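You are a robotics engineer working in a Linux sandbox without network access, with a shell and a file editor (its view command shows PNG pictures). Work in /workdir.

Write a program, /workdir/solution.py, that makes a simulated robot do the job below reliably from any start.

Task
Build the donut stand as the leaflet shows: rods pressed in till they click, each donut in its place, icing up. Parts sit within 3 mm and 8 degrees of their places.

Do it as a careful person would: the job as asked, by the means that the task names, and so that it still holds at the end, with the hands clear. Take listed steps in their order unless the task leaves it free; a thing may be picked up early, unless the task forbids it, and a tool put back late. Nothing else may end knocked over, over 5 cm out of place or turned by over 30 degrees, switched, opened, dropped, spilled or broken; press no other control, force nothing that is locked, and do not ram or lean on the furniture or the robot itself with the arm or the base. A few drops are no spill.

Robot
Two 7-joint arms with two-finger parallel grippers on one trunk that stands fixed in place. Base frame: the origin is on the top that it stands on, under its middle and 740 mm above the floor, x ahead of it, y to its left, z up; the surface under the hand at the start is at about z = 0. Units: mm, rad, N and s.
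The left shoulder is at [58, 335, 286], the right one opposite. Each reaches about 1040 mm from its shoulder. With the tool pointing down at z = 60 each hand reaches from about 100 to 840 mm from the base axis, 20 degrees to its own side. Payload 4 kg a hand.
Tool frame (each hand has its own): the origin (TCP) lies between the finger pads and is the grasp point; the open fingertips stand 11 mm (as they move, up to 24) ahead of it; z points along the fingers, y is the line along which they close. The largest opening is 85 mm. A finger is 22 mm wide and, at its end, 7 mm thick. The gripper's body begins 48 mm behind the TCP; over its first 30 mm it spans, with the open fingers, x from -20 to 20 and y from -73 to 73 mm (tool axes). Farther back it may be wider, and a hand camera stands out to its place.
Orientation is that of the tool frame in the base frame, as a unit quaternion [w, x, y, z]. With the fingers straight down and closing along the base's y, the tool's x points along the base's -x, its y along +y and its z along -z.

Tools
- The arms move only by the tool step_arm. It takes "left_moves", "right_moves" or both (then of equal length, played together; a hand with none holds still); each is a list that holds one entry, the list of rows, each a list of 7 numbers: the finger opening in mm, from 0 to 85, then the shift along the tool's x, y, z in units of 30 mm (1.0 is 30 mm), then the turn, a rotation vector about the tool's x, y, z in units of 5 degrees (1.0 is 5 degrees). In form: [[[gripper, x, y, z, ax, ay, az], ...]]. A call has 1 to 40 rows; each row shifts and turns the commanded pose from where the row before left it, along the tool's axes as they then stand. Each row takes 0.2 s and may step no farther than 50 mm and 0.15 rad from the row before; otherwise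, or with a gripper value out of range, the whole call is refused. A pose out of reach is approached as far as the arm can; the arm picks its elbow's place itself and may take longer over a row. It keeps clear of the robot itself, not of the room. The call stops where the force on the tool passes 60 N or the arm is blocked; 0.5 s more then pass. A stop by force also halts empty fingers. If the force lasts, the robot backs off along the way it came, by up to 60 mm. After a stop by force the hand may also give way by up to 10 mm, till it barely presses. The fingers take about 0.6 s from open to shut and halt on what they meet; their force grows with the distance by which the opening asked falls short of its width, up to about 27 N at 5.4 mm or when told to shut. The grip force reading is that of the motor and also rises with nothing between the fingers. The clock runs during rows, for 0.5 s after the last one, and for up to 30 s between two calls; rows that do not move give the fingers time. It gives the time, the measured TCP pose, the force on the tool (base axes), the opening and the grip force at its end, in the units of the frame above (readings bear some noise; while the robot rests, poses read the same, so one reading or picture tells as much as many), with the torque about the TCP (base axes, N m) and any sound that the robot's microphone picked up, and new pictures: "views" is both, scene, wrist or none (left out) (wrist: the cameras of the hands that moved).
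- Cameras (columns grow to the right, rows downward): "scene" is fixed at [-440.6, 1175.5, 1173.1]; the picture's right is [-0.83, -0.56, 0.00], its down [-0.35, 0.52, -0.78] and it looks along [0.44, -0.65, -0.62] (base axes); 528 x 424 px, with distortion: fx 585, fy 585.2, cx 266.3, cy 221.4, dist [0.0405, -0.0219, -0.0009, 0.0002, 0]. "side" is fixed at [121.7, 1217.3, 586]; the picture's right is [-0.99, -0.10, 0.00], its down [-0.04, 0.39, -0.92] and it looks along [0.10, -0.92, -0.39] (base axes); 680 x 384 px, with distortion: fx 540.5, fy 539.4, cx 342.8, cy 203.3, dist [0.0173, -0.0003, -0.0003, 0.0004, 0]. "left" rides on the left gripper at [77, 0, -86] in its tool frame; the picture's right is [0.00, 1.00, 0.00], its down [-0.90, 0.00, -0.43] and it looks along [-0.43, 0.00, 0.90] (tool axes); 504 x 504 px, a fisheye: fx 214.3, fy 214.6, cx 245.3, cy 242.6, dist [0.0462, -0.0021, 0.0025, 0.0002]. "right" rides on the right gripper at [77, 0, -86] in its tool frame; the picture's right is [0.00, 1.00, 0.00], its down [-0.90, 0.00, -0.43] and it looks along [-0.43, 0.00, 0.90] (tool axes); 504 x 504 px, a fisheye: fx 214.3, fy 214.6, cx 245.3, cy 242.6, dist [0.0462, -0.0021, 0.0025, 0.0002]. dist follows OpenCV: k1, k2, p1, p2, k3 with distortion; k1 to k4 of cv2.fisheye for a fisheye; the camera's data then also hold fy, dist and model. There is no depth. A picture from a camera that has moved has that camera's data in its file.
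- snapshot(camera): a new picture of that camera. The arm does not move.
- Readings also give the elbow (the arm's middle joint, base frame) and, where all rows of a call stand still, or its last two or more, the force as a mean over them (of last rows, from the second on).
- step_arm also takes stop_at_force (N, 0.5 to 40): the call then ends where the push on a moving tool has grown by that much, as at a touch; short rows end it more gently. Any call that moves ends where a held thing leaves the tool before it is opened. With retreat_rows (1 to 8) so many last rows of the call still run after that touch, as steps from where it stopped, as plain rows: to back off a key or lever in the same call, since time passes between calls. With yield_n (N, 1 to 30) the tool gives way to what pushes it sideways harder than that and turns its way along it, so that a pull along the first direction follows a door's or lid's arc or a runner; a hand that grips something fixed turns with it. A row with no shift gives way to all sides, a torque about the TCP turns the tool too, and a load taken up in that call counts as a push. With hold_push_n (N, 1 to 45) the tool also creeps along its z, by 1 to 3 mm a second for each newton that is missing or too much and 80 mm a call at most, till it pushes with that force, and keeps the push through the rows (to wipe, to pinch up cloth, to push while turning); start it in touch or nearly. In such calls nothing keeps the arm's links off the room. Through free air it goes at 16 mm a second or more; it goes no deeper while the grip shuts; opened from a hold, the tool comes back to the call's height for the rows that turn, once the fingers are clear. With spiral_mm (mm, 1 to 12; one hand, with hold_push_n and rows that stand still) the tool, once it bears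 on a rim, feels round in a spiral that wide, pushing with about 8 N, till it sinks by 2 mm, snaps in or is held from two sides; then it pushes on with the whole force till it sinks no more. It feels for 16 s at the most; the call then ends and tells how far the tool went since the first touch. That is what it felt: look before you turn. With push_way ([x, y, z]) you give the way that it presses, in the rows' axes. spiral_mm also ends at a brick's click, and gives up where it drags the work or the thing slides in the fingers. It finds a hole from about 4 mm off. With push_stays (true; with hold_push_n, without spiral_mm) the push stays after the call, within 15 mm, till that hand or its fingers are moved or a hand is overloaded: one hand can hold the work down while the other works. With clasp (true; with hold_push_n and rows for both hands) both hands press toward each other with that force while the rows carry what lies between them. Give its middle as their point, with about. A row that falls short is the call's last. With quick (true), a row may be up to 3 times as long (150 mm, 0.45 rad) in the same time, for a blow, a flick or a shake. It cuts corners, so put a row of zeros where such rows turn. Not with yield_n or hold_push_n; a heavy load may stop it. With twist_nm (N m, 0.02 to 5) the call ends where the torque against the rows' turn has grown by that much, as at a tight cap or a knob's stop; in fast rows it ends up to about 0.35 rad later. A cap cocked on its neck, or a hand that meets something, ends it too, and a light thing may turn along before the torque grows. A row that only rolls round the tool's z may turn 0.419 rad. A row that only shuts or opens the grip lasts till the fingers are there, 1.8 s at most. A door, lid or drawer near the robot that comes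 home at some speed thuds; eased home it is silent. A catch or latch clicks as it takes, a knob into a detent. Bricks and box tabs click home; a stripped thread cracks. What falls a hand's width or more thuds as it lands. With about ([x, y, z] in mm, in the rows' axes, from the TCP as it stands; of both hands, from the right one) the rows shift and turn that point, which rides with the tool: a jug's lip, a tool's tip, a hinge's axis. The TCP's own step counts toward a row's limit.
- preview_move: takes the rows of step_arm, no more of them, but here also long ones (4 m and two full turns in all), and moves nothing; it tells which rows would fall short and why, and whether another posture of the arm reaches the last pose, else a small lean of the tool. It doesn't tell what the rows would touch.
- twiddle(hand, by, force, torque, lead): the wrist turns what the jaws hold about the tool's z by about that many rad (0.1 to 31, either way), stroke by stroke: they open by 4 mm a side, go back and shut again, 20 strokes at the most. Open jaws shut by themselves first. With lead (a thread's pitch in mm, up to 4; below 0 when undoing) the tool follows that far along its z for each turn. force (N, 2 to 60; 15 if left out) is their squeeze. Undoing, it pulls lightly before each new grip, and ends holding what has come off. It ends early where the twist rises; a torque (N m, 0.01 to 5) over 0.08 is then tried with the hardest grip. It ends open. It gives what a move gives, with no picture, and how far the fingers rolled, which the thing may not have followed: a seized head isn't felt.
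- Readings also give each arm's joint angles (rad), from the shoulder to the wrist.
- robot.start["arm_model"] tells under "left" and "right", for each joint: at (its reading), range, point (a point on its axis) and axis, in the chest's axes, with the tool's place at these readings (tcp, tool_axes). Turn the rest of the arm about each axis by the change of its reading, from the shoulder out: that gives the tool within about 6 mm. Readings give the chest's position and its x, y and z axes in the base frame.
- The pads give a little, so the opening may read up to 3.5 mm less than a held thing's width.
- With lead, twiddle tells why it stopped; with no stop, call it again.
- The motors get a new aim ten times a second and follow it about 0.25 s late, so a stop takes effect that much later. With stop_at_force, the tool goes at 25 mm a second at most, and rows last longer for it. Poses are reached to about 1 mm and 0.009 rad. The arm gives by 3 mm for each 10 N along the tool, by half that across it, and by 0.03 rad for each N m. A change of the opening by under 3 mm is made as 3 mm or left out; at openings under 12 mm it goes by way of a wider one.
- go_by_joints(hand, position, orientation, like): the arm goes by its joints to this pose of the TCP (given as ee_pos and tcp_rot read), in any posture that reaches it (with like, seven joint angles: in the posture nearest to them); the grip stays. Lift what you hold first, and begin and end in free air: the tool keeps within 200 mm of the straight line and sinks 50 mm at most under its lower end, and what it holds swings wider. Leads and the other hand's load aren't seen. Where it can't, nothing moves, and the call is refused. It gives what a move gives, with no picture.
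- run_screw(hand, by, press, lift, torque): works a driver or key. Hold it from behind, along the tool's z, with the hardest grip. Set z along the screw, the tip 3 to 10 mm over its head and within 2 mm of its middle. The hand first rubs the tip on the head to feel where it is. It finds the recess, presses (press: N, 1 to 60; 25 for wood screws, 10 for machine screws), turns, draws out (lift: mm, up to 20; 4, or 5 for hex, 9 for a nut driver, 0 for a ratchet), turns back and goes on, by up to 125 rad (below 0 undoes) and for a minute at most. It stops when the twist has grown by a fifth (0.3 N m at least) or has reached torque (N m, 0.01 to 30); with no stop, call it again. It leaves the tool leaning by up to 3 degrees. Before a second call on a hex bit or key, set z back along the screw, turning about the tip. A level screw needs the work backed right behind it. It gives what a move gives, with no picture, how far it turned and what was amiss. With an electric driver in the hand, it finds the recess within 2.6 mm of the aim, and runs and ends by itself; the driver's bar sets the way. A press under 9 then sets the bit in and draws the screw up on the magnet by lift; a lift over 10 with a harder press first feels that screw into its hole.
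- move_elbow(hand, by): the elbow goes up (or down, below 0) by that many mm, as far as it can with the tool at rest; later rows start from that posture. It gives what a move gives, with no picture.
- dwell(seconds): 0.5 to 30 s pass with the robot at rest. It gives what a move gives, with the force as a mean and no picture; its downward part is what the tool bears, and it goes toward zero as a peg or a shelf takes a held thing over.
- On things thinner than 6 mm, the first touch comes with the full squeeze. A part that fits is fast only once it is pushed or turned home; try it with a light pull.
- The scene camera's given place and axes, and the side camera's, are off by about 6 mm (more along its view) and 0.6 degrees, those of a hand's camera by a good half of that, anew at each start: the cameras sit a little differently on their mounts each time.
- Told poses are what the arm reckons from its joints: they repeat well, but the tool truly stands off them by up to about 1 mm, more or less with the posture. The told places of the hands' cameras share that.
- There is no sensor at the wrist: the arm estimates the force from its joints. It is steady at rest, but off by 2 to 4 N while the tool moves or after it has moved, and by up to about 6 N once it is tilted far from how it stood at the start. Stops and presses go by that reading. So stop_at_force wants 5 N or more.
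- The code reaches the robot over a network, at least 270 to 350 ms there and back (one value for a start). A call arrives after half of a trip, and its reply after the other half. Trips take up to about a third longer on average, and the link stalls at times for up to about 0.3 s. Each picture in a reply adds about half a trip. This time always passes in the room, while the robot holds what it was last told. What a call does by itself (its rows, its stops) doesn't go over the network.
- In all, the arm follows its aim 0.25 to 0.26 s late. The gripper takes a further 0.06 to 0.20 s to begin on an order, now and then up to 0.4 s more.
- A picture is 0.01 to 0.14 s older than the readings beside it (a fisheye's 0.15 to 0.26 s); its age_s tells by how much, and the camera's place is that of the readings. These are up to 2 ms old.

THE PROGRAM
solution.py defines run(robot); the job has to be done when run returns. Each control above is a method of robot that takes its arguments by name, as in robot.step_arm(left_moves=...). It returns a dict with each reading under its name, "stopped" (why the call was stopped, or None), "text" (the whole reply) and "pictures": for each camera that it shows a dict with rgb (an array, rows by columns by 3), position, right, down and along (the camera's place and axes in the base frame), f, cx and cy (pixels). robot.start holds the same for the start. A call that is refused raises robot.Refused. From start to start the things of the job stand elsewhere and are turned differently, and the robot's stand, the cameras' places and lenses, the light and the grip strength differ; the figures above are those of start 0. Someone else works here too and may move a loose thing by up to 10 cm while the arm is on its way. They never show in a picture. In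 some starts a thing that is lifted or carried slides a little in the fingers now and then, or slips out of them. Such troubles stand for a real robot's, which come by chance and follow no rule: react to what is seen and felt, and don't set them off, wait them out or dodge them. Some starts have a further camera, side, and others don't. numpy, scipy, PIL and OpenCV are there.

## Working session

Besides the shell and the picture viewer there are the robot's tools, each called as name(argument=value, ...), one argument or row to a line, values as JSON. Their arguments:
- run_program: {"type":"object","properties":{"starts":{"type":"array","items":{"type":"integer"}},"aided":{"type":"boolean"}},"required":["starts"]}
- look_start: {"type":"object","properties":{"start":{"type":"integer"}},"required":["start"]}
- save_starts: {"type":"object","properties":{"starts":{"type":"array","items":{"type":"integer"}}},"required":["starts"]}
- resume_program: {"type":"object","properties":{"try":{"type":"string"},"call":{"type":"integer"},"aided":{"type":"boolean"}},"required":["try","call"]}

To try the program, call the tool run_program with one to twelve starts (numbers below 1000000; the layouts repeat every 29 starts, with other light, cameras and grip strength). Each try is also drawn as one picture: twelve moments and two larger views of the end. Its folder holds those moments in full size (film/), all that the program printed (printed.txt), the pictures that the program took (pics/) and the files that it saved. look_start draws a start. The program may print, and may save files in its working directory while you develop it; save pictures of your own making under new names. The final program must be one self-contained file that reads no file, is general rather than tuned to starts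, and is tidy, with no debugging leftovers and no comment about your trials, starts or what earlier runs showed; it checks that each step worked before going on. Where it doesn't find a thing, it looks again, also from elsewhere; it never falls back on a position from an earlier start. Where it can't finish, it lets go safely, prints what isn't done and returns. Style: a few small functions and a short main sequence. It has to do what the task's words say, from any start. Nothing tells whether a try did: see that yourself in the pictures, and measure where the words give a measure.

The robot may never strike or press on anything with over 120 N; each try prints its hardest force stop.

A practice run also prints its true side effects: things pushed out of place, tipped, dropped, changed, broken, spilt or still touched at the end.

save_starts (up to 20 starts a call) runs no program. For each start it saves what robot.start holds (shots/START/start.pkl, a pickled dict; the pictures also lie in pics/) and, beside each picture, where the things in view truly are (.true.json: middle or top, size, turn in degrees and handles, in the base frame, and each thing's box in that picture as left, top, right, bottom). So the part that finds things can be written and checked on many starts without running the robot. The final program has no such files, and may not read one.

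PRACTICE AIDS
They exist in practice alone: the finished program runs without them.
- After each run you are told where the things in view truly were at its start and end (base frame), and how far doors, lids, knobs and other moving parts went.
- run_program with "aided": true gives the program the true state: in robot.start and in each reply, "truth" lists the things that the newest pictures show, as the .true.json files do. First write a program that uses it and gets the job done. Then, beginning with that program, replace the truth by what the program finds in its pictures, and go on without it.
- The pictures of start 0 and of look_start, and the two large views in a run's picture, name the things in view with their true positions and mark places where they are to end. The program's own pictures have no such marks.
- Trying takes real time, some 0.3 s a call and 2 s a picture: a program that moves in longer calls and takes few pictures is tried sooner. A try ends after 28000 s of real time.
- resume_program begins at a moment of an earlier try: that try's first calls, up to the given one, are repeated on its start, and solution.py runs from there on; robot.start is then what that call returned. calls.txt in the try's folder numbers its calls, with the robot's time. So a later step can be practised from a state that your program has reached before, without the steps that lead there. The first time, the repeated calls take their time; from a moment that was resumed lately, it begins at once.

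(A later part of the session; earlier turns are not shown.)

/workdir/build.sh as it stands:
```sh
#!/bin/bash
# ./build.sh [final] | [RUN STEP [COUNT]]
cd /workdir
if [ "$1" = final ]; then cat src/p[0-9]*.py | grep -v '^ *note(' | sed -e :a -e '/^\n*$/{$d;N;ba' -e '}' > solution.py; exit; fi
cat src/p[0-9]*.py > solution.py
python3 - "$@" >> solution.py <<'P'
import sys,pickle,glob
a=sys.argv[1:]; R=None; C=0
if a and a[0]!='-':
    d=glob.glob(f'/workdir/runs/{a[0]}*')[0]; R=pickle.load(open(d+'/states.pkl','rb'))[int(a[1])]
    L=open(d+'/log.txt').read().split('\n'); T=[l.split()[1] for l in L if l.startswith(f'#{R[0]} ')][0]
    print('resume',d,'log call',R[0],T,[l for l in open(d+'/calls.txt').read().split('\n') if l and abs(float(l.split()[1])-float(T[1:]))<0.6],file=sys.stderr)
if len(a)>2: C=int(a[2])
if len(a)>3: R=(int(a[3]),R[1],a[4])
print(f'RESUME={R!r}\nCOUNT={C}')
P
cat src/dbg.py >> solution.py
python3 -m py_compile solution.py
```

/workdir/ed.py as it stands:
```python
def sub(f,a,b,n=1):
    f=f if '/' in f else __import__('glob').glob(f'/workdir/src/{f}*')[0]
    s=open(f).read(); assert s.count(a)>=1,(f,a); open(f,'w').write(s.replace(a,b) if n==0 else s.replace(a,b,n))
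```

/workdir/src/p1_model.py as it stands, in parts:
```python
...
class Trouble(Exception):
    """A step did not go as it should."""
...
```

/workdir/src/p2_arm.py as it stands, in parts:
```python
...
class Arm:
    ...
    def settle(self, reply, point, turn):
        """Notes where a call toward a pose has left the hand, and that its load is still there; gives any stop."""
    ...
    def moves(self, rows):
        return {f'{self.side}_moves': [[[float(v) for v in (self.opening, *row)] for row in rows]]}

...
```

run_program(
  starts=[1,3,2],
  aided=true,
)

```text
start 1: the program ran to its end; ended at 411 s after 183 calls; force stops 0; side effects: none; picture: runs/045_start1/film.png
truly, at the start (base frame, mm): marble base middle [266.0, -164.0, 12.0], turned 18.0 degrees; oak disc middle [330.0, -381.0, 26.0], turned -84.0 degrees; strawberry ring donut middle [209.0, 213.0, 18.0], turned -124.0 degrees; vanilla ring donut middle [288.0, 220.0, 18.0], turned -77.0 degrees; chocolate ring donut middle [131.0, 207.0, 18.0], turned -30.0 degrees; horseshoe finial middle [260.0, -393.0, 52.0], turned -84.0 degrees; oak disc middle [338.0, -455.0, 26.0], turned -84.0 degrees; chocolate ring donut middle [137.0, 128.0, 18.0], turned 158.0 degrees; strawberry ring donut middle [216.0, 135.0, 18.0], turned -155.0 degrees; vanilla ring donut middle [295.0, 141.0, 18.0], turned -108.0 degrees; strawberry ring donut middle [223.0, 56.0, 18.0], turned -61.0 degrees; trophy finial middle [268.0, -463.0, 51.0], turned -84.0 degrees; oak disc middle [346.0, -530.0, 26.0], turned -84.0 degrees; vanilla ring donut middle [302.0, 63.0, 18.0], turned 127.0 degrees; chocolate ring donut middle [144.0, 49.0, 18.0], turned 174.0 degrees; rose finial middle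 [275.0, -533.0, 51.0], turned -84.0 degrees
truly, at the end (base frame, mm): marble base middle [266.0, -164.0, 12.0], turned 18.0 degrees; oak disc middle [330.0, -381.0, 26.0], turned -84.0 degrees; strawberry ring donut middle [216.0, 214.0, 18.0], turned -35.0 degrees; vanilla ring donut middle [288.0, 220.0, 18.0], turned -77.0 degrees; chocolate ring donut middle [129.0, 208.0, 18.0], turned -28.0 degrees; horseshoe finial middle [260.0, -393.0, 52.0], turned -84.0 degrees; oak disc middle [338.0, -455.0, 26.0], turned -84.0 degrees; chocolate ring donut middle [137.0, 128.0, 18.0], turned 158.0 degrees; strawberry ring donut middle [216.0, 135.0, 18.0], turned -155.0 degrees; vanilla ring donut middle [295.0, 141.0, 18.0], turned -108.0 degrees; strawberry ring donut middle [223.0, 56.0, 18.0], turned -61.0 degrees; trophy finial middle [268.0, -463.0, 51.0], turned -84.0 degrees; oak disc middle [346.0, -530.0, 26.0], turned -84.0 degrees; vanilla ring donut middle [302.0, 63.0, 18.0], turned 127.0 degrees; chocolate ring donut middle [144.0, 49.0, 18.0], turned 174.0 degrees; rose finial middle [275.0, -533.0, 51.0], turned -84.0 degrees

start 3: the program ran to its end; ended at 590 s after 264 calls; force stops 0; side effects: none; picture: runs/045_start3/film.png
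truly, at the start (base frame, mm): marble base middle [277.0, -353.0, 12.0], turned -87.0 degrees; oak disc middle [262.0, -557.0, 26.0], turned -90.0 degrees; strawberry ring donut middle [320.0, 14.0, 18.0], turned -129.0 degrees; vanilla ring donut middle [399.0, 14.0, 18.0], turned -82.0 degrees; chocolate ring donut middle [241.0, 14.0, 18.0], turned -35.0 degrees; horseshoe finial middle [192.0, -563.0, 52.0], turned -90.0 degrees; oak disc middle [263.0, -632.0, 26.0], turned -90.0 degrees; chocolate ring donut middle [241.0, -65.0, 18.0], turned 153.0 degrees; strawberry ring donut middle [320.0, -65.0, 18.0], turned -160.0 degrees; vanilla ring donut middle [399.0, -65.0, 18.0], turned -113.0 degrees; strawberry ring donut middle [320.0, -144.0, 18.0], turned -66.0 degrees; trophy finial middle [193.0, -633.0, 51.0], turned -90.0 degrees; oak disc middle [263.0, -707.0, 26.0], turned -90.0 degrees; vanilla ring donut middle [399.0, -144.0, 18.0], turned 122.0 degrees; chocolate ring donut middle [241.0, -144.0, 18.0], turned 169.0 degrees; rose finial middle [193.0, -703.0, 51.0], turned -90.0 degrees
truly, at the end (base frame, mm): marble base middle [277.0, -353.0, 12.0], turned -87.0 degrees; oak disc middle [262.0, -557.0, 26.0], turned -90.0 degrees; strawberry ring donut middle [320.0, 14.0, 18.0], turned -129.0 degrees; vanilla ring donut middle [399.0, 14.0, 18.0], turned -82.0 degrees; chocolate ring donut middle [241.0, 14.0, 18.0], turned -35.0 degrees; horseshoe finial middle [192.0, -563.0, 52.0], turned -90.0 degrees; oak disc middle [263.0, -632.0, 26.0], turned -90.0 degrees; chocolate ring donut middle [241.0, -65.0, 18.0], turned 153.0 degrees; strawberry ring donut middle [320.0, -65.0, 18.0], turned -160.0 degrees; vanilla ring donut middle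 [399.0, -65.0, 18.0], turned -113.0 degrees; strawberry ring donut middle [319.0, -143.0, 18.0], turned -83.0 degrees; trophy finial middle [193.0, -633.0, 51.0], turned -90.0 degrees; oak disc middle [263.0, -707.0, 26.0], turned -90.0 degrees; vanilla ring donut middle [399.0, -144.0, 18.0], turned 122.0 degrees; chocolate ring donut middle [235.0, -139.0, 18.0], turned 155.0 degrees; rose finial middle [193.0, -703.0, 51.0], turned -90.0 degrees

start 2: the program ran to its end; ended at 436 s after 193 calls; force stops 0; side effects: none; picture: runs/045_start2/film.png
truly, at the start (base frame, mm): marble base middle [228.0, 44.0, 12.0], turned -29.0 degrees; oak disc middle [265.0, -191.0, 26.0], turned -73.0 degrees; strawberry ring donut middle [294.0, 405.0, 18.0], turned -133.0 degrees; vanilla ring donut middle [372.0, 399.0, 18.0], turned -86.0 degrees; chocolate ring donut middle [215.0, 411.0, 18.0], turned -39.0 degrees; horseshoe finial middle [200.0, -216.0, 52.0], turned -73.0 degrees; oak disc middle [287.0, -262.0, 26.0], turned -73.0 degrees; chocolate ring donut middle [209.0, 332.0, 18.0], turned 149.0 degrees; strawberry ring donut middle [288.0, 326.0, 18.0], turned -164.0 degrees; vanilla ring donut middle [367.0, 320.0, 18.0], turned -117.0 degrees; strawberry ring donut middle [282.0, 247.0, 18.0], turned -70.0 degrees; trophy finial middle [221.0, -283.0, 51.0], turned -73.0 degrees; oak disc middle [310.0, -334.0, 26.0], turned -73.0 degrees; vanilla ring donut middle [361.0, 242.0, 18.0], turned 118.0 degrees; chocolate ring donut middle [203.0, 253.0, 18.0], turned 165.0 degrees; rose finial middle [242.0, -350.0, 51.0], turned -73.0 degrees
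truly, at the end (base frame, mm): marble base middle [228.0, 44.0, 12.0], turned -29.0 degrees; oak disc middle [265.0, -191.0, 26.0], turned -73.0 degrees; strawberry ring donut middle [294.0, 405.0, 18.0], turned -133.0 degrees; vanilla ring donut middle [372.0, 399.0, 18.0], turned -86.0 degrees; chocolate ring donut middle [215.0, 411.0, 18.0], turned -39.0 degrees; horseshoe finial middle [200.0, -216.0, 52.0], turned -73.0 degrees; oak disc middle [287.0, -262.0, 26.0], turned -73.0 degrees; chocolate ring donut middle [211.0, 332.0, 18.0], turned 152.0 degrees; strawberry ring donut middle [306.0, 313.0, 18.0], turned -162.0 degrees; vanilla ring donut middle [367.0, 320.0, 18.0], turned -117.0 degrees; strawberry ring donut middle [279.0, 245.0, 18.0], turned -31.0 degrees; trophy finial middle [221.0, -283.0, 51.0], turned -73.0 degrees; oak disc middle [310.0, -334.0, 26.0], turned -73.0 degrees; vanilla ring donut middle [361.0, 242.0, 18.0], turned 118.0 degrees; chocolate ring donut middle [203.0, 253.0, 18.0], turned 165.0 degrees; rose finial middle [242.0, -350.0, 51.0], turned -73.0 degrees
```

```bash
cd /workdir; for d in runs/045*; do echo == $d; grep "STEP\|TILTS\|TROUBLE\|names\|take " $d/log.txt | cut -c1-160; done
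```

```text
== runs/045_start1
#65 t186 STEP 0 strawberry
#65 t186 take strawberry right -48 54 0 1.06
#112 t273 names ['cho', 'cho', 'cho', 'str', 'str', 'van', 'van', 'van', 'dou']
#112 t273 TILTS {('str', (217.0, 213.0, 18.0), 180)}
#112 t273 take dough left -48 54 0 1.01
#136 t316 TROUBLE its place is out of reach
#147 t334 STEP 0 chocolate
#147 t334 take chocolate left -42 54 260 0.83
#171 t382 TROUBLE its place is out of reach
== runs/045_start2
#61 t166 STEP 0 strawberry
#61 t166 take strawberry right -48 54 200 1.02
#108 t261 names ['cho', 'cho', 'cho', 'str', 'str', 'van', 'van', 'van', 'dou']
#108 t261 TILTS {('str', (274.0, 248.0, 18.0), 180)}
#108 t261 take dough right -48 54 320 0.96
#156 t364 names ['cho', 'cho', 'cho', 'str', 'str', 'str', 'van', 'van', 'van']
#156 t364 TILTS set()
#156 t364 STEP 0 chocolate
#156 t364 take chocolate left -42 54 80 0.85
#181 t410 TROUBLE its place is out of reach
== runs/045_start3
#65 t182 STEP 0 strawberry
#65 t182 take strawberry right -42 54 100 1.04
#112 t281 names ['cho', 'cho', 'cho', 'str', 'str', 'van', 'van', 'van', 'dou']
#112 t281 TILTS {('str', (329.0, -143.0, 18.0), 180)}
#112 t281 take dough left -48 54 180 1.13
#160 t380 names ['cho', 'cho', 'cho', 'str', 'str', 'str', 'van', 'van', 'van']
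#160 t380 TILTS set()
#160 t380 STEP 0 chocolate
#160 t380 take chocolate left -48 54 180 0.95
#210 t483 names ['cho', 'cho', 'str', 'str', 'str', 'van', 'van', 'van', 'dou']
#210 t483 TILTS set()
#210 t483 take dough left -48 54 180 1.04
#263 t584 names ['cho', 'cho', 'cho', 'str', 'str', 'str', 'van', 'van', 'van']
#263 t584 TILTS set()
```

```bash
cd /workdir; python3 - <<'E'
from ed import sub
sub('p2','''        return self.settle(self.robot.step_arm(**self.moves(rows), **feel), point, turn)
''','''        try:
            return self.settle(self.robot.step_arm(**self.moves(rows), **feel), point, turn)
        except self.robot.Refused as refusal:
            raise Trouble(f'a move was refused ({refusal})') from refusal
''')
E
rm -rf src_v7; cp -r src src_v7; ./build.sh - 0 0
```

```text
(no output)
```

run_program(
  starts=[8,22,23,26,100,101,102,103,104,105],
  aided=true,
)

```text
start 8: the program ran to its end; ended at 1497 s after 794 calls; force stops 0; side effects: none; picture: runs/046_start8/film.png
truly, at the start (base frame, mm): marble base middle [318.0, 101.0, 12.0], turned -89.0 degrees; oak disc middle [265.0, -162.0, 26.0], turned -77.0 degrees; strawberry ring donut middle [309.0, 467.0, 18.0], turned -127.0 degrees; vanilla ring donut middle [388.0, 470.0, 18.0], turned -80.0 degrees; chocolate ring donut middle [230.0, 465.0, 18.0], turned -33.0 degrees; horseshoe finial middle [198.0, -183.0, 52.0], turned -77.0 degrees; oak disc middle [283.0, -235.0, 26.0], turned -77.0 degrees; chocolate ring donut middle [232.0, 386.0, 18.0], turned 155.0 degrees; strawberry ring donut middle [311.0, 388.0, 18.0], turned -158.0 degrees; vanilla ring donut middle [390.0, 391.0, 18.0], turned -111.0 degrees; strawberry ring donut middle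 [314.0, 309.0, 18.0], turned -64.0 degrees; trophy finial middle [214.0, -251.0, 51.0], turned -77.0 degrees; oak disc middle [300.0, -308.0, 26.0], turned -77.0 degrees; vanilla ring donut middle [393.0, 312.0, 18.0], turned 124.0 degrees; chocolate ring donut middle [235.0, 307.0, 18.0], turned 171.0 degrees; rose finial middle [231.0, -320.0, 51.0], turned -77.0 degrees
truly, at the end (base frame, mm): marble base middle [318.0, 101.0, 12.0], turned -89.0 degrees; oak disc middle [332.0, 197.0, 30.0], turned 175.0 degrees; strawberry ring donut middle [334.0, 101.0, 126.0], turned -94.0 degrees; vanilla ring donut middle [333.0, 103.0, 100.0], turned 32.0 degrees; chocolate ring donut middle [334.0, 196.0, 100.0], turned -3.0 degrees; horseshoe finial middle [332.0, 196.0, 153.0], turned -90.0 degrees; oak disc middle [334.0, 102.0, 29.0], turned 112.0 degrees; chocolate ring donut middle [336.0, 6.0, 74.0], turned 146.0 degrees; strawberry ring donut middle [333.0, 101.0, 74.0], turned -148.0 degrees; vanilla ring donut middle [336.0, 7.0, 48.0], turned 176.0 degrees; strawberry ring donut middle [332.0, 196.0, 48.0], turned 5.0 degrees; trophy finial middle [334.0, 101.0, 178.0], turned -90.0 degrees; oak disc middle [336.0, 6.0, 30.0], turned 116.0 degrees; vanilla ring donut middle [331.0, 197.0, 74.0], turned -103.0 degrees; chocolate ring donut middle [334.0, 101.0, 48.0], turned -77.0 degrees; rose finial middle [335.0, 6.0, 126.0], turned -89.0 degrees
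The disc (middle): it slipped out of the fingers.
The donut stand is built.

start 22: the program ran to its end; ended at 255 s after 95 calls; force stops 0; side effects: none; picture: runs/046_start22/film.png
truly, at the start (base frame, mm): marble base middle [245.0, 35.0, 12.0], turned -20.0 degrees; oak disc middle [311.0, -171.0, 26.0], turned -107.0 degrees; strawberry ring donut middle [290.0, 404.0, 18.0], turned -134.0 degrees; vanilla ring donut middle [369.0, 397.0, 18.0], turned -87.0 degrees; chocolate ring donut middle [212.0, 410.0, 18.0], turned -40.0 degrees; horseshoe finial middle [242.0, -155.0, 52.0], turned -107.0 degrees; oak disc middle [289.0, -242.0, 26.0], turned -107.0 degrees; chocolate ring donut middle [205.0, 332.0, 18.0], turned 148.0 degrees; strawberry ring donut middle [284.0, 325.0, 18.0], turned -165.0 degrees; vanilla ring donut middle [362.0, 318.0, 18.0], turned -118.0 degrees; strawberry ring donut middle [277.0, 246.0, 18.0], turned -71.0 degrees; trophy finial middle [222.0, -222.0, 51.0], turned -107.0 degrees; oak disc middle [266.0, -314.0, 26.0], turned -107.0 degrees; vanilla ring donut middle [356.0, 240.0, 18.0], turned 117.0 degrees; chocolate ring donut middle [198.0, 253.0, 18.0], turned 164.0 degrees; rose finial middle [201.0, -289.0, 51.0], turned -107.0 degrees
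truly, at the end (base frame, mm): marble base middle [245.0, 35.0, 12.0], turned -20.0 degrees; oak disc middle [311.0, -171.0, 26.0], turned -107.0 degrees; strawberry ring donut middle [290.0, 404.0, 18.0], turned -134.0 degrees; vanilla ring donut middle [369.0, 397.0, 18.0], turned -87.0 degrees; chocolate ring donut middle [212.0, 410.0, 18.0], turned -40.0 degrees; horseshoe finial middle [242.0, -155.0, 52.0], turned -107.0 degrees; oak disc middle [288.0, -242.0, 26.0], turned -107.0 degrees; chocolate ring donut middle [205.0, 332.0, 18.0], turned 148.0 degrees; strawberry ring donut middle [284.0, 325.0, 18.0], turned -165.0 degrees; vanilla ring donut middle [362.0, 318.0, 18.0], turned -118.0 degrees; strawberry ring donut middle [277.0, 246.0, 18.0], turned -71.0 degrees; trophy finial middle [222.0, -222.0, 51.0], turned -107.0 degrees; oak disc middle [266.0, -314.0, 26.0], turned -107.0 degrees; vanilla ring donut middle [356.0, 240.0, 18.0], turned 117.0 degrees; chocolate ring donut middle [198.0, 253.0, 18.0], turned 164.0 degrees; rose finial middle [201.0, -289.0, 51.0], turned -107.0 degrees
The medium rod (left): the right hand did not get to [149.  95. 135.] (out of reach).
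Freeing the hand: the right hand did not get to [151.  92. 220.] (out of reach).
Stopped: the right hand did not get to [152.  92. 220.] (out of reach). Not done: medium rod (left), long rod (middle), short rod (right), disc (left), disc (middle), disc (right), strawberry (left), chocolate (middle), vanilla (right), vanilla (left), strawberry (middle), chocolate (right), chocolate (left), vanilla (middle), strawberry (middle), rose (right), horseshoe (left), trophy (middle), sign (slot)

start 23: the program ran to its end; ended at 1504 s after 785 calls; force stops 0; side effects: none; picture: runs/046_start23/film.png
truly, at the start (base frame, mm): marble base middle [217.0, 80.0, 12.0], turned 36.0 degrees; oak disc middle [351.0, -174.0, 26.0], turned -103.0 degrees; strawberry ring donut middle [291.0, 455.0, 18.0], turned -136.0 degrees; vanilla ring donut middle [369.0, 445.0, 18.0], turned -89.0 degrees; chocolate ring donut middle [212.0, 464.0, 18.0], turned -42.0 degrees; horseshoe finial middle [282.0, -163.0, 52.0], turned -103.0 degrees; oak disc middle [335.0, -247.0, 26.0], turned -103.0 degrees; chocolate ring donut middle [202.0, 386.0, 18.0], turned 146.0 degrees; strawberry ring donut middle [281.0, 376.0, 18.0], turned -167.0 degrees; vanilla ring donut middle [359.0, 366.0, 18.0], turned -120.0 degrees; strawberry ring donut middle [271.0, 298.0, 18.0], turned -73.0 degrees; trophy finial middle [266.0, -231.0, 51.0], turned -103.0 degrees; oak disc middle [318.0, -320.0, 26.0], turned -103.0 degrees; vanilla ring donut middle [349.0, 288.0, 18.0], turned 115.0 degrees; chocolate ring donut middle [193.0, 308.0, 18.0], turned 162.0 degrees; rose finial middle [251.0, -300.0, 51.0], turned -103.0 degrees
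truly, at the end (base frame, mm): marble base middle [217.0, 80.0, 12.0], turned 36.0 degrees; oak disc middle [285.0, 149.0, 30.0], turned -88.0 degrees; strawberry ring donut middle [207.0, 93.0, 126.0], turned 139.0 degrees; vanilla ring donut middle [207.0, 92.0, 100.0], turned -32.0 degrees; chocolate ring donut middle [130.0, 37.0, 100.0], turned -63.0 degrees; horseshoe finial middle [131.0, 37.0, 153.0], turned 36.0 degrees; oak disc middle [207.0, 93.0, 29.0], turned 12.0 degrees; chocolate ring donut middle [286.0, 148.0, 74.0], turned 84.0 degrees; strawberry ring donut middle [206.0, 92.0, 74.0], turned -112.0 degrees; vanilla ring donut middle [130.0, 38.0, 74.0], turned -103.0 degrees; strawberry ring donut middle [131.0, 38.0, 48.0], turned -39.0 degrees; trophy finial middle [208.0, 92.0, 178.0], turned 36.0 degrees; oak disc middle [131.0, 38.0, 30.0], turned -147.0 degrees; vanilla ring donut middle [284.0, 149.0, 48.0], turned 90.0 degrees; chocolate ring donut middle [206.0, 93.0, 48.0], turned -145.0 degrees; rose finial middle [285.0, 148.0, 126.0], turned 36.0 degrees
The donut stand is built.

start 26: the program ran to its end; ended at 1630 s after 818 calls; force stops 0; side effects: none; picture: runs/046_start26/film.png
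truly, at the start (base frame, mm): marble base middle [252.0, 58.0, 12.0], turned 152.0 degrees; oak disc middle [356.0, -210.0, 26.0], turned -104.0 degrees; strawberry ring donut middle [320.0, 414.0, 18.0], turned -129.0 degrees; vanilla ring donut middle [399.0, 414.0, 18.0], turned -82.0 degrees; chocolate ring donut middle [241.0, 414.0, 18.0], turned -35.0 degrees; horseshoe finial middle [287.0, -197.0, 52.0], turned -104.0 degrees; oak disc middle [338.0, -282.0, 26.0], turned -104.0 degrees; chocolate ring donut middle [241.0, 335.0, 18.0], turned 153.0 degrees; strawberry ring donut middle [320.0, 335.0, 18.0], turned -160.0 degrees; vanilla ring donut middle [399.0, 335.0, 18.0], turned -113.0 degrees; strawberry ring donut middle [320.0, 256.0, 18.0], turned -66.0 degrees; trophy finial middle [270.0, -265.0, 51.0], turned -104.0 degrees; oak disc middle [319.0, -355.0, 26.0], turned -104.0 degrees; vanilla ring donut middle [399.0, 256.0, 18.0], turned 122.0 degrees; chocolate ring donut middle [241.0, 256.0, 18.0], turned 169.0 degrees; rose finial middle [253.0, -334.0, 51.0], turned -104.0 degrees
truly, at the end (base frame, mm): marble base middle [252.0, 58.0, 12.0], turned 152.0 degrees; oak disc middle [161.0, 88.0, 30.0], turned 80.0 degrees; strawberry ring donut middle [245.0, 43.0, 126.0], turned -118.0 degrees; vanilla ring donut middle [245.0, 46.0, 100.0], turned -113.0 degrees; chocolate ring donut middle [331.0, -1.0, 100.0], turned 16.0 degrees; horseshoe finial middle [329.0, 0.0, 153.0], turned 152.0 degrees; oak disc middle [244.0, 44.0, 29.0], turned -152.0 degrees; chocolate ring donut middle [161.0, 90.0, 74.0], turned 6.0 degrees; strawberry ring donut middle [245.0, 45.0, 74.0], turned 12.0 degrees; vanilla ring donut middle [329.0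, 0.0, 74.0], turned 18.0 degrees; strawberry ring donut middle [329.0, 0.0, 48.0], turned -75.0 degrees; trophy finial middle [245.0, 44.0, 178.0], turned 152.0 degrees; oak disc middle [329.0, 0.0, 30.0], turned -172.0 degrees; vanilla ring donut middle [161.0, 89.0, 48.0], turned -46.0 degrees; chocolate ring donut middle [243.0, 44.0, 48.0], turned 124.0 degrees; rose finial middle [161.0, 88.0, 126.0], turned 152.0 degrees
The chocolate (middle): the fingers met something.
The rose (right): the left hand did not get to [162.  85. 146.] (out of reach).
The donut stand is built.

start 100: the program ran to its end; ended at 1389 s after 752 calls; force stops 0; side effects: none; picture: runs/046_start100/film.png
truly, at the start (base frame, mm): marble base middle [278.0, -55.0, 12.0], turned -33.0 degrees; oak disc middle [285.0, -263.0, 26.0], turned -83.0 degrees; strawberry ring donut middle [311.0, 320.0, 18.0], turned -129.0 degrees; vanilla ring donut middle [390.0, 319.0, 18.0], turned -82.0 degrees; chocolate ring donut middle [232.0, 320.0, 18.0], turned -35.0 degrees; horseshoe finial middle [216.0, -276.0, 52.0], turned -83.0 degrees; oak disc middle [293.0, -337.0, 26.0], turned -83.0 degrees; chocolate ring donut middle [232.0, 241.0, 18.0], turned 153.0 degrees; strawberry ring donut middle [311.0, 241.0, 18.0], turned -160.0 degrees; vanilla ring donut middle [390.0, 240.0, 18.0], turned -113.0 degrees; strawberry ring donut middle [310.0, 162.0, 18.0], turned -66.0 degrees; trophy finial middle [224.0, -345.0, 51.0], turned -83.0 degrees; oak disc middle [302.0, -412.0, 26.0], turned -83.0 degrees; vanilla ring donut middle [389.0, 161.0, 18.0], turned 122.0 degrees; chocolate ring donut middle [231.0, 162.0, 18.0], turned 169.0 degrees; rose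 finial middle [232.0, -415.0, 51.0], turned -83.0 degrees
truly, at the end (base frame, mm): marble base middle [278.0, -55.0, 12.0], turned -33.0 degrees; oak disc middle [206.0, 10.0, 30.0], turned -16.0 degrees; strawberry ring donut middle [286.0, -41.0, 126.0], turned 96.0 degrees; vanilla ring donut middle [286.0, -41.0, 100.0], turned 43.0 degrees; chocolate ring donut middle [206.0, 10.0, 100.0], turned 112.0 degrees; horseshoe finial middle [206.0, 9.0, 153.0], turned -32.0 degrees; oak disc middle [287.0, -42.0, 29.0], turned -54.0 degrees; chocolate ring donut middle [367.0, -92.0, 74.0], turned -160.0 degrees; strawberry ring donut middle [287.0, -43.0, 74.0], turned -112.0 degrees; vanilla ring donut middle [206.0, 9.0, 74.0], turned -164.0 degrees; strawberry ring donut middle [206.0, 9.0, 48.0], turned -120.0 degrees; trophy finial middle [286.0, -42.0, 178.0], turned -33.0 degrees; oak disc middle [366.0, -94.0, 30.0], turned -155.0 degrees; vanilla ring donut middle [366.0, -92.0, 48.0], turned 8.0 degrees; chocolate ring donut middle [287.0, -41.0, 48.0], turned -2.0 degrees; rose finial middle [366.0, -94.0, 126.0], turned -33.0 degrees
The donut stand is built.

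start 101: the program ran to its end; ended at 1457 s after 741 calls; force stops 0; side effects: none; picture: runs/046_start101/film.png
truly, at the start (base frame, mm): marble base middle [238.0, 34.0, 12.0], turned 83.0 degrees; oak disc middle [318.0, -201.0, 26.0], turned -95.0 degrees; strawberry ring donut middle [311.0, 422.0, 18.0], turned -130.0 degrees; vanilla ring donut middle [390.0, 421.0, 18.0], turned -83.0 degrees; chocolate ring donut middle [232.0, 423.0, 18.0], turned -36.0 degrees; horseshoe finial middle [247.0, -200.0, 52.0], turned -95.0 degrees; oak disc middle [311.0, -276.0, 26.0], turned -95.0 degrees; chocolate ring donut middle [231.0, 344.0, 18.0], turned 152.0 degrees; strawberry ring donut middle [310.0, 343.0, 18.0], turned -161.0 degrees; vanilla ring donut middle [389.0, 342.0, 18.0], turned -114.0 degrees; strawberry ring donut middle [310.0, 264.0, 18.0], turned -67.0 degrees; trophy finial middle [241.0, -269.0, 51.0], turned -95.0 degrees; oak disc middle [304.0, -350.0, 26.0], turned -95.0 degrees; vanilla ring donut middle [389.0, 263.0, 18.0], turned 121.0 degrees; chocolate ring donut middle [231.0, 265.0, 18.0], turned 168.0 degrees; rose finial middle [235.0, -339.0, 51.0], turned -95.0 degrees
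truly, at the end (base frame, mm): marble base middle [238.0, 35.0, 12.0], turned 83.0 degrees; oak disc middle [211.0, -57.0, 30.0], turned -152.0 degrees; strawberry ring donut middle [222.0, 36.0, 126.0], turned -109.0 degrees; vanilla ring donut middle [222.0, 36.0, 100.0], turned 61.0 degrees; chocolate ring donut middle [210.0, -58.0, 100.0], turned 167.0 degrees; horseshoe finial middle [211.0, -58.0, 153.0], turned 83.0 degrees; oak disc middle [234.0, 131.0, 30.0], turned -73.0 degrees; chocolate ring donut middle [234.0, 130.0, 74.0], turned 18.0 degrees; strawberry ring donut middle [223.0, 35.0, 74.0], turned -116.0 degrees; vanilla ring donut middle [210.0, -58.0, 74.0], turned 48.0 degrees; strawberry ring donut middle [211.0, -58.0, 48.0], turned -6.0 degrees; trophy finial middle [223.0, 36.0, 178.0], turned 82.0 degrees; oak disc middle [223.0, 36.0, 29.0], turned -141.0 degrees; vanilla ring donut middle [234.0, 130.0, 48.0], turned -138.0 degrees; chocolate ring donut middle [221.0, 37.0, 48.0], turned 10.0 degrees; rose finial middle [235.0, 131.0, 126.0], turned 83.0 degrees
The donut stand is built.

start 102: the program ran to its end; ended at 1609 s after 874 calls; force stops 0; side effects: none; picture: runs/046_start102/film.png
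truly, at the start (base frame, mm): marble base middle [354.0, -359.0, 12.0], turned -88.0 degrees; oak disc middle [278.0, -616.0, 26.0], turned -104.0 degrees; strawberry ring donut middle [299.0, 23.0, 18.0], turned -128.0 degrees; vanilla ring donut middle [378.0, 25.0, 18.0], turned -81.0 degrees; chocolate ring donut middle [221.0, 21.0, 18.0], turned -34.0 degrees; horseshoe finial middle [209.0, -603.0, 52.0], turned -104.0 degrees; oak disc middle [259.0, -689.0, 26.0], turned -104.0 degrees; chocolate ring donut middle [222.0, -57.0, 18.0], turned 154.0 degrees; strawberry ring donut middle [301.0, -56.0, 18.0], turned -159.0 degrees; vanilla ring donut middle [380.0, -54.0, 18.0], turned -112.0 degrees; strawberry ring donut middle [303.0, -135.0, 18.0], turned -65.0 degrees; trophy finial middle [192.0, -671.0, 51.0], turned -104.0 degrees; oak disc middle [241.0, -761.0, 26.0], turned -104.0 degrees; vanilla ring donut middle [382.0, -133.0, 18.0], turned 123.0 degrees; chocolate ring donut middle [224.0, -136.0, 18.0], turned 170.0 degrees; rose finial middle [174.0, -739.0, 51.0], turned -104.0 degrees
truly, at the end (base frame, mm): marble base middle [354.0, -359.0, 12.0], turned -88.0 degrees; oak disc middle [373.0, -454.0, 30.0], turned 164.0 degrees; strawberry ring donut middle [367.0, -263.0, 48.0], turned 124.0 degrees; vanilla ring donut middle [373.0, -452.0, 48.0], turned 152.0 degrees; chocolate ring donut middle [370.0, -357.0, 48.0], turned 142.0 degrees; horseshoe finial middle [366.0, -263.0, 153.0], turned -88.0 degrees; oak disc middle [370.0, -359.0, 29.0], turned 150.0 degrees; chocolate ring donut middle [367.0, -263.0, 100.0], turned 8.0 degrees; strawberry ring donut middle [370.0, -359.0, 126.0], turned -108.0 degrees; vanilla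 ring donut middle [370.0, -358.0, 100.0], turned 122.0 degrees; strawberry ring donut middle [371.0, -357.0, 74.0], turned -70.0 degrees; trophy finial middle [370.0, -358.0, 178.0], turned -88.0 degrees; oak disc middle [366.0, -263.0, 30.0], turned -72.0 degrees; vanilla ring donut middle [366.0, -263.0, 74.0], turned 87.0 degrees; chocolate ring donut middle [373.0, -452.0, 74.0], turned -136.0 degrees; rose finial middle [373.0, -453.0, 126.0], turned -88.0 degrees
The strawberry (left): it is not where it should be.
The trophy (middle): it slipped out of the fingers.
The donut stand is built.

start 103: the program ran to its end; ended at 1451 s after 757 calls; force stops 0; side effects: none; picture: runs/046_start103/film.png
truly, at the start (base frame, mm): marble base middle [247.0, 30.0, 12.0], turned 165.0 degrees; oak disc middle [297.0, -200.0, 26.0], turned -76.0 degrees; strawberry ring donut middle [282.0, 387.0, 18.0], turned -124.0 degrees; vanilla ring donut middle [361.0, 394.0, 18.0], turned -77.0 degrees; chocolate ring donut middle [203.0, 380.0, 18.0], turned -30.0 degrees; horseshoe finial middle [230.0, -222.0, 52.0], turned -76.0 degrees; oak disc middle [315.0, -273.0, 26.0], turned -76.0 degrees; chocolate ring donut middle [210.0, 302.0, 18.0], turned 158.0 degrees; strawberry ring donut middle [289.0, 308.0, 18.0], turned -155.0 degrees; vanilla ring donut middle [367.0, 315.0, 18.0], turned -108.0 degrees; strawberry ring donut middle [295.0, 230.0, 18.0], turned -61.0 degrees; trophy finial middle [247.0, -289.0, 51.0], turned -76.0 degrees; oak disc middle [333.0, -345.0, 26.0], turned -76.0 degrees; vanilla ring donut middle [374.0, 236.0, 18.0], turned 127.0 degrees; chocolate ring donut middle [217.0, 223.0, 18.0], turned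 174.0 degrees; rose finial middle [264.0, -358.0, 51.0], turned -76.0 degrees
truly, at the end (base frame, mm): marble base middle [247.0, 30.0, 12.0], turned 165.0 degrees; oak disc middle [334.0, -11.0, 30.0], turned -160.0 degrees; strawberry ring donut middle [242.0, 14.0, 126.0], turned 142.0 degrees; vanilla ring donut middle [243.0, 15.0, 100.0], turned -171.0 degrees; chocolate ring donut middle [336.0, -11.0, 100.0], turned 12.0 degrees; horseshoe finial middle [334.0, -10.0, 153.0], turned 165.0 degrees; oak disc middle [242.0, 14.0, 29.0], turned -31.0 degrees; chocolate ring donut middle [152.0, 40.0, 74.0], turned -137.0 degrees; strawberry ring donut middle [243.0, 15.0, 74.0], turned 13.0 degrees; vanilla ring donut middle [334.0, -11.0, 74.0], turned -86.0 degrees; strawberry ring donut middle [333.0, -10.0, 48.0], turned -164.0 degrees; trophy finial middle [243.0, 15.0, 178.0], turned 165.0 degrees; oak disc middle [151.0, 39.0, 30.0], turned -89.0 degrees; vanilla ring donut middle [152.0, 40.0, 48.0], turned -110.0 degrees; chocolate ring donut middle [242.0, 17.0, 48.0], turned -1.0 degrees; rose finial middle [150.0, 40.0, 126.0], turned 165.0 degrees
The donut stand is built.

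start 104: the program ran to its end; ended at 1464 s after 762 calls; force stops 0; side effects: none; picture: runs/046_start104/film.png
truly, at the start (base frame, mm): marble base middle [277.0, 8.0, 12.0], turned 33.0 degrees; oak disc middle [343.0, -274.0, 26.0], turned -109.0 degrees; strawberry ring donut middle [299.0, 370.0, 18.0], turned -132.0 degrees; vanilla ring donut middle [378.0, 366.0, 18.0], turned -85.0 degrees; chocolate ring donut middle [220.0, 373.0, 18.0], turned -38.0 degrees; horseshoe finial middle [275.0, -256.0, 52.0], turned -109.0 degrees; oak disc middle [318.0, -345.0, 26.0], turned -109.0 degrees; chocolate ring donut middle [217.0, 294.0, 18.0], turned 150.0 degrees; strawberry ring donut middle [295.0, 291.0, 18.0], turned -163.0 degrees; vanilla ring donut middle [374.0, 287.0, 18.0], turned -116.0 degrees; strawberry ring donut middle [292.0, 212.0, 18.0], turned -69.0 degrees; trophy finial middle [252.0, -322.0, 51.0], turned -109.0 degrees; oak disc middle [294.0, -416.0, 26.0], turned -109.0 degrees; vanilla ring donut middle [371.0, 208.0, 18.0], turned 119.0 degrees; chocolate ring donut middle [213.0, 216.0, 18.0], turned 166.0 degrees; rose finial middle [229.0, -389.0, 51.0], turned -109.0 degrees
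truly, at the end (base frame, mm): marble base middle [277.0, 8.0, 12.0], turned 33.0 degrees; oak disc middle [268.0, 22.0, 29.0], turned 9.0 degrees; strawberry ring donut middle [268.0, 22.0, 126.0], turned 101.0 degrees; vanilla ring donut middle [267.0, 21.0, 100.0], turned -73.0 degrees; chocolate ring donut middle [190.0, -30.0, 100.0], turned 113.0 degrees; horseshoe finial middle [189.0, -31.0, 153.0], turned 33.0 degrees; oak disc middle [348.0, 73.0, 30.0], turned -117.0 degrees; chocolate ring donut middle [349.0, 74.0, 74.0], turned -173.0 degrees; strawberry ring donut middle [268.0, 21.0, 74.0], turned -129.0 degrees; vanilla ring donut middle [189.0, -29.0, 74.0], turned 54.0 degrees; strawberry ring donut middle [189.0, -31.0, 48.0], turned -38.0 degrees; trophy finial middle [269.0, 21.0, 178.0], turned 34.0 degrees; oak disc middle [189.0, -30.0, 30.0], turned -12.0 degrees; vanilla ring donut middle [349.0, 74.0, 48.0], turned -7.0 degrees; chocolate ring donut middle [270.0, 22.0, 48.0], turned -5.0 degrees; rose finial middle [348.0, 74.0, 126.0], turned 33.0 degrees
The donut stand is built.

start 105: the program ran to its end; ended at 1356 s after 751 calls; force stops 0; side effects: none; picture: runs/046_start105/film.png
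truly, at the start (base frame, mm): marble base middle [201.0, 26.0, 12.0], turned -86.0 degrees; oak disc middle [357.0, -200.0, 26.0], turned -91.0 degrees; strawberry ring donut middle [301.0, 414.0, 18.0], turned -127.0 degrees; vanilla ring donut middle [380.0, 417.0, 18.0], turned -80.0 degrees; chocolate ring donut middle [222.0, 412.0, 18.0], turned -33.0 degrees; horseshoe finial middle [287.0, -204.0, 52.0], turned -91.0 degrees; oak disc middle [356.0, -275.0, 26.0], turned -91.0 degrees; chocolate ring donut middle [224.0, 333.0, 18.0], turned 155.0 degrees; strawberry ring donut middle [303.0, 335.0, 18.0], turned -158.0 degrees; vanilla ring donut middle [382.0, 338.0, 18.0], turned -111.0 degrees; strawberry ring donut middle [306.0, 257.0, 18.0], turned -64.0 degrees; trophy finial middle [286.0, -274.0, 51.0], turned -91.0 degrees; oak disc middle [355.0, -350.0, 26.0], turned -91.0 degrees; vanilla ring donut middle [385.0, 259.0, 18.0], turned 124.0 degrees; chocolate ring donut middle [227.0, 254.0, 18.0], turned 171.0 degrees; rose finial middle [285.0, -344.0, 51.0], turned -91.0 degrees
truly, at the end (base frame, mm): marble base middle [201.0, 26.0, 12.0], turned -86.0 degrees; oak disc middle [217.0, 26.0, 29.0], turned 62.0 degrees; strawberry ring donut middle [217.0, 28.0, 126.0], turned -72.0 degrees; vanilla ring donut middle [219.0, 28.0, 100.0], turned -26.0 degrees; chocolate ring donut middle [209.0, 123.0, 100.0], turned -37.0 degrees; horseshoe finial middle [210.0, 122.0, 153.0], turned -86.0 degrees; oak disc middle [210.0, 121.0, 30.0], turned -40.0 degrees; chocolate ring donut middle [224.0, -69.0, 74.0], turned 169.0 degrees; strawberry ring donut middle [218.0, 25.0, 74.0], turned -118.0 degrees; vanilla ring donut middle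 [212.0, 121.0, 74.0], turned -53.0 degrees; strawberry ring donut middle [210.0, 121.0, 48.0], turned -48.0 degrees; trophy finial middle [217.0, 27.0, 178.0], turned -86.0 degrees; oak disc middle [225.0, -69.0, 30.0], turned -137.0 degrees; vanilla ring donut middle [224.0, -70.0, 48.0], turned -103.0 degrees; chocolate ring donut middle [217.0, 25.0, 48.0], turned -136.0 degrees; rose finial middle [224.0, -68.0, 126.0], turned -85.0 degrees
The donut stand is built.
```

```bash
cd /workdir; tail -32 runs/046_start22/log.txt | cut -c1-330
```

```text
#70 t208  . step r 351.4 -262.0 156.9 F 1.0 -0.9 0.8 w 38.40 0.10 -2.0 -0.5 -1.9 2.2 -0.6 0.9 1.1 e660 
#71 t208 picture 15
#71 t208 rack [-2.29 1.20 1.10] 1.00
#72 t210  . step r 352.0 -261.3 157.2 F 0.5 -0.6 0.6 w 38.40 0.10 -2.0 -0.5 -1.9 2.2 -0.6 0.9 1.1 e661 
#73 t211  . step r 350.1 -259.6 142.0 F -1.1 0.4 0.3 w 38.40 0.10 -2.1 -0.5 -1.9 2.2 -0.6 0.9 1.1 e656 
#74 t212  . step r 349.4 -259.5 126.9 F -0.6 1.4 -0.4 w 38.40 0.10 -2.1 -0.5 -1.9 2.2 -0.7 0.8 1.2 e650 
#75 t215  . step r 350.4 -258.7 87.2 F -0.2 -1.7 0.5 w 38.40 0.10 -2.2 -0.6 -2.1 2.3 -0.8 0.7 1.3 e633 
#76 t216  . step r 350.7 -259.1 87.4 F 1.5 -2.5 0.6 w 7.60 40.80 -2.2 -0.6 -2.1 2.3 -0.8 0.7 1.3 e633 
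#77 t218  . dwel r 350.7 -259.1 87.4 F 1.6 -2.6 0.5 w 7.60 41.20 -2.2 -0.6 -2.1 2.3 -0.8 0.7 1.3 e633 
#77 t218 grip 7.60 41.20 [0.75 -0.26 0.40]
#78 t220  . step r 349.6 -258.7 111.9 F -0.1 0.0 -0.4 w 7.60 41.30 -2.1 -0.5 -2.0 2.2 -0.7 0.8 1.2 e644 
#79 t222  . step r 349.9 -259.0 253.7 F 0.8 0.0 -1.5 w 7.60 40.80 -1.7 -0.3 -1.6 2.0 -0.3 1.2 0.8 e686 
#80 t223  . step r 351.6 -261.1 303.1 F 0.7 0.1 -0.5 w 7.60 41.20 -1.6 -0.2 -1.5 1.8 -0.3 1.3 0.7 e692 
#80 t223 set 60 0.40
#81 t223 REFUSED go_by_joints it found no way there; nothing moved
#82 t223  . preview every row is in reach
#83 t230  . step r 159.9 84.2 302.7 F 0.4 -1.0 -2.1 w 7.60 41.20 -1.0 -0.7 -1.5 1.5 -0.7 1.6 -3.0 e593 
#84 t230  . preview every row is in reach
#85 t232  . step r 161.5 84.0 231.6 F -0.5 0.2 -1.0 w 7.60 41.10 -1.0 -0.7 -1.7 1.7 -0.7 1.4 -3.0 e598 
#86 t233  . step r 159.3 83.0 162.5 F 1.3 0.1 -0.7 w 7.60 40.30 -1.1 -0.7 -1.9 1.8 -0.7 1.2 -3.0 e596 
#87 t233 picture 16
#87 t233 base [-0.61 0.12 0.05] 0.97
#88 t235  . step r 159.1 83.2 162.7 F 1.1 0.3 -0.8 w 7.60 40.90 -1.1 -0.7 -1.9 1.8 -0.7 1.2 -3.0 e596 
#89 t236  . step r 151.3 92.5 141.9 F 1.6 1.3 -0.1 w 7.60 40.40 -1.1 -0.7 -2.0 1.8 -0.7 1.1 -3.1 e594 right hand out of reach, approached as far as the arm can: row 1 (row 1: the arm would meet the robot's body; short by 8.0 mm and 0.0 rad)
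#89 t236 TROUBLE the right hand did not get to [149.  95. 135.] (out of reach)
#90 t237  . step r 151.5 92.0 160.4 F 0.3 -0.6 -1.7 w 7.60 40.90 -1.1 -0.7 -2.0 1.8 -0.7 1.2 -3.1 e595 right hand out of reach, approached as far as the arm can: row 1 (row 1: the arm would meet the robot's body; short by 21.0 mm and 0.0 rad)
#90 t237 TROUBLE again the right hand did not get to [151.  92. 220.] (out of reach)
#91 t240  . step r 152.2 92.7 107.4 F -0.8 -0.9 -0.1 w 7.60 41.70 -1.2 -0.7 -2.1 1.8 -0.8 1.0 -3.1 e590 stopped in row 7 (right hand): the force on the tool changed by as much as was asked
#92 t242  . step r 151.2 92.2 107.2 F -0.3 -0.6 0.5 w 38.40 0.10 -1.2 -0.7 -2.1 1.8 -0.8 1.0 -3.1 e590 
#93 t243  . step r 151.2 92.3 122.8 F 1.6 -0.1 0.2 w 38.40 0.10 -1.2 -0.7 -2.1 1.8 -0.7 1.0 -3.1 e593 
#94 t245  . step r 151.2 92.4 161.6 F 1.1 -0.1 -0.3 w 38.40 0.10 -1.1 -0.7 -2.0 1.8 -0.7 1.2 -3.1 e595 right hand out of reach, approached as far as the arm can: row 2 (row 2: the arm would meet the robot's body; short by 26.0 mm and 0.0 rad)
#95 t255  . go_b r 149.9 -819.6 349.3 F 1.0 0.3 0.8 w 38.40 0.00 -1.4 0.5 0.0 1.1 -0.0 1.6 0.2 e665 
```

```bash
cd /workdir; grep -n "TROUBLE" runs/046_start{26,102,8}/log.txt; grep -B14 -A6 "TROUBLE the left hand did not" runs/046_start26/log.txt | cut -c1-300; grep -B14 -A8 "TROUBLE it slipped" runs/046_start102/log.txt | cut -c1-220
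```

```text
runs/046_start26/log.txt:405:#324 t646 TROUBLE the fingers met something
runs/046_start26/log.txt:831:#653 t1303 TROUBLE the left hand did not get to [162.  85. 146.] (out of reach)
runs/046_start102/log.txt:396:#314 t605 TROUBLE it is not where it should be
runs/046_start102/log.txt:1014:#798 t1459 TROUBLE it slipped out of the fingers
runs/046_start8/log.txt:285:#230 t474 TROUBLE it slipped out of the fingers
#643 t1284  . dwel l 252.5 -333.2 46.8 F -0.4 -0.4 1.8 w 22.80 41.10 1.3 1.2 -0.0 0.7 0.0 1.3 0.5 e444 
#643 t1284 grip 22.80 41.10 [-0.18 -0.02 -0.74]
#644 t1286  . step l 252.2 -333.0 72.7 F 0.0 0.8 -0.4 w 22.80 40.70 1.3 1.2 -0.0 0.6 0.0 1.3 0.5 e455 
#645 t1287  . step l 252.8 -333.5 127.4 F -0.3 0.1 0.7 w 22.80 40.60 1.3 1.1 -0.0 0.5 0.0 1.5 0.5 e468 
#646 t1289  . step l 224.9 -237.0 247.5 F 1.3 -0.2 -0.2 w 22.80 41.10 1.3 0.7 -0.0 1.0 0.0 1.4 0.5 e600 
#646 t1289 set 180 0.74
#647 t1296  . go_b l 160.9 88.9 246.9 F -0.2 -0.7 1.0 w 22.80 41.00 2.7 -0.3 1.3 2.1 0.3 1.1 2.0 e685 
#648 t1296  . preview every row is in reach
#649 t1298  . step l 161.1 88.5 203.2 F 0.6 0.3 1.0 w 22.80 40.40 2.9 -0.3 1.5 2.2 0.4 1.0 2.0 e689 
#650 t1300  . step l 161.0 90.0 170.2 F 0.8 1.4 1.2 w 22.80 40.70 3.1 -0.4 1.6 2.3 0.5 0.9 1.9 e679 
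#651 t1300 picture 88
#651 t1300 base [0.91 -2.15 0.03] 0.99
#652 t1302  . step l 161.1 90.0 170.3 F 0.9 1.3 1.1 w 22.80 41.00 3.1 -0.4 1.6 2.3 0.5 0.9 1.9 e679 
#653 t1303  . step l 162.1 88.8 169.6 F -0.4 -0.6 1.1 w 22.80 40.70 3.1 -0.4 1.6 2.3 0.5 0.9 1.9 e679 left hand out of reach, approached as far as the arm can: row 1 (row 1: joint 1 at its end (1 is at the shoulder); short by 23.0 mm and 0.0 rad)
#653 t1303 TROUBLE the left hand did not get to [162.  85. 146.] (out of reach)
#654 t1304  . step l 162.5 89.1 219.8 F -0.7 0.5 0.4 w 22.80 41.50 2.8 -0.4 1.4 2.2 0.4 1.0 2.0 e683 
#655 t1306  . step l 162.3 89.0 290.1 F -1.3 -0.3 0.1 w 22.80 40.30 2.7 -0.4 1.1 2.0 0.4 1.3 2.0 e678 
#655 t1306 set 180 0.70
#656 t1312  . go_b l 225.2 -237.6 247.3 F 0.1 0.2 1.4 w 22.80 40.80 1.3 0.7 -0.0 1.0 0.0 1.4 0.5 e600 
#657 t1312  . preview every row is in reach
#658 t1314  . step l 252.8 -332.8 127.8 F 0.0 2.0 -0.2 w 22.80 40.90 1.3 1.1 -0.0 0.6 0.0 1.5 0.5 e470 
#787 t1444  . step r 190.7 -671.3 128.0 F -0.2 0.1 0.7 w 36.80 0.10 -1.9 0.6 -1.0 2.0 0.7 0.9 -1.3 e629 
#788 t1446  . step r 190.3 -671.4 118.0 F -1.4 -0.9 0.4 w 36.80 0.10 -1.9 0.6 -1.0 2.0 0.7 0.9 -1.3 e626 
#789 t1446 picture 101
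#789 t1446 rack [-0.42 -0.20 0.12] 0.99
#790 t1447  . step r 190.3 -671.4 118.0 F -1.4 -0.9 0.3 w 36.80 0.00 -1.9 0.6 -1.0 2.0 0.7 0.9 -1.3 e626 
#791 t1448  . step r 189.6 -672.0 102.7 F -0.8 1.1 1.7 w 36.80 0.10 -1.9 0.7 -1.0 2.0 0.8 0.8 -1.4 e620 
#792 t1449  . step r 190.0 -672.0 87.5 F 0.4 -0.7 1.1 w 36.80 0.00 -1.8 0.7 -0.9 2.1 0.8 0.8 -1.4 e614 
#793 t1452  . step r 189.3 -671.0 47.7 F 0.3 0.1 1.4 w 36.80 0.00 -1.8 0.8 -0.8 2.1 0.9 0.7 -1.5 e595 
#794 t1453  . step r 189.4 -671.2 48.0 F 0.6 0.2 1.5 w 22.80 29.10 -1.8 0.8 -0.8 2.1 0.9 0.7 -1.5 e595 
#795 t1455  . dwel r 189.4 -671.2 48.0 F 0.6 0.1 1.6 w 22.80 28.80 -1.8 0.8 -0.8 2.1 0.9 0.7 -1.5 e595 
#795 t1455 grip 22.80 28.80 [-0.19 0.71 0.46]
#796 t1456  . step r 189.8 -671.7 72.9 F 0.0 -0.6 1.2 w 22.80 28.60 -1.8 0.7 -0.9 2.1 0.8 0.8 -1.4 e608 
#797 t1458  . step r 189.9 -672.0 128.1 F 0.7 0.5 -0.5 w 20.40 1.30 -1.9 0.6 -1.0 2.0 0.7 0.9 -1.3 e631 
#798 t1459  . step r 189.8 -671.8 137.6 F 0.1 0.0 -0.8 w 0.00 23.60 -1.9 0.6 -1.0 2.0 0.7 0.9 -1.3 e633 stopped in row 1 (right hand): the held thing left the tool
#798 t1459 TROUBLE it slipped out of the fingers
#799 t1460  . step r 189.2 -671.8 220.6 F -0.5 -0.2 -0.8 w 0.00 23.50 -2.1 0.5 -1.2 1.9 0.5 1.1 -1.2 e659 
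#800 t1461  . step r 190.1 -671.9 290.3 F -0.1 0.0 -0.4 w 0.00 23.50 -2.1 0.4 -1.3 1.7 0.4 1.3 -1.1 e673 
#801 t1468  . go_b r 330.3 -620.2 330.2 F -0.6 -0.5 0.3 w 0.00 23.00 -0.8 0.2 -0.0 1.5 0.0 1.4 0.8 e697 
#802 t1468 picture 102
#803 t1473  . go_b r 330.4 -199.7 330.1 F 0.0 -1.1 0.6 w 0.00 23.60 0.1 -0.0 -0.3 1.8 0.0 1.4 -0.4 e707 
#804 t1473 picture 103
#805 t1478  . go_b r 149.9 -820.5 350.6 F 0.5 0.0 -0.1 w 0.00 23.40 -1.4 0.5 0.0 1.1 -0.0 1.6 0.2 e664 
#806 t1484  . go_b l 330.0 220.0 329.7 F -1.5 -0.5 0.1 w 67.20 0.10 0.2 -0.0 -0.2 1.8 -0.0 1.4 -0.4 e706 
```

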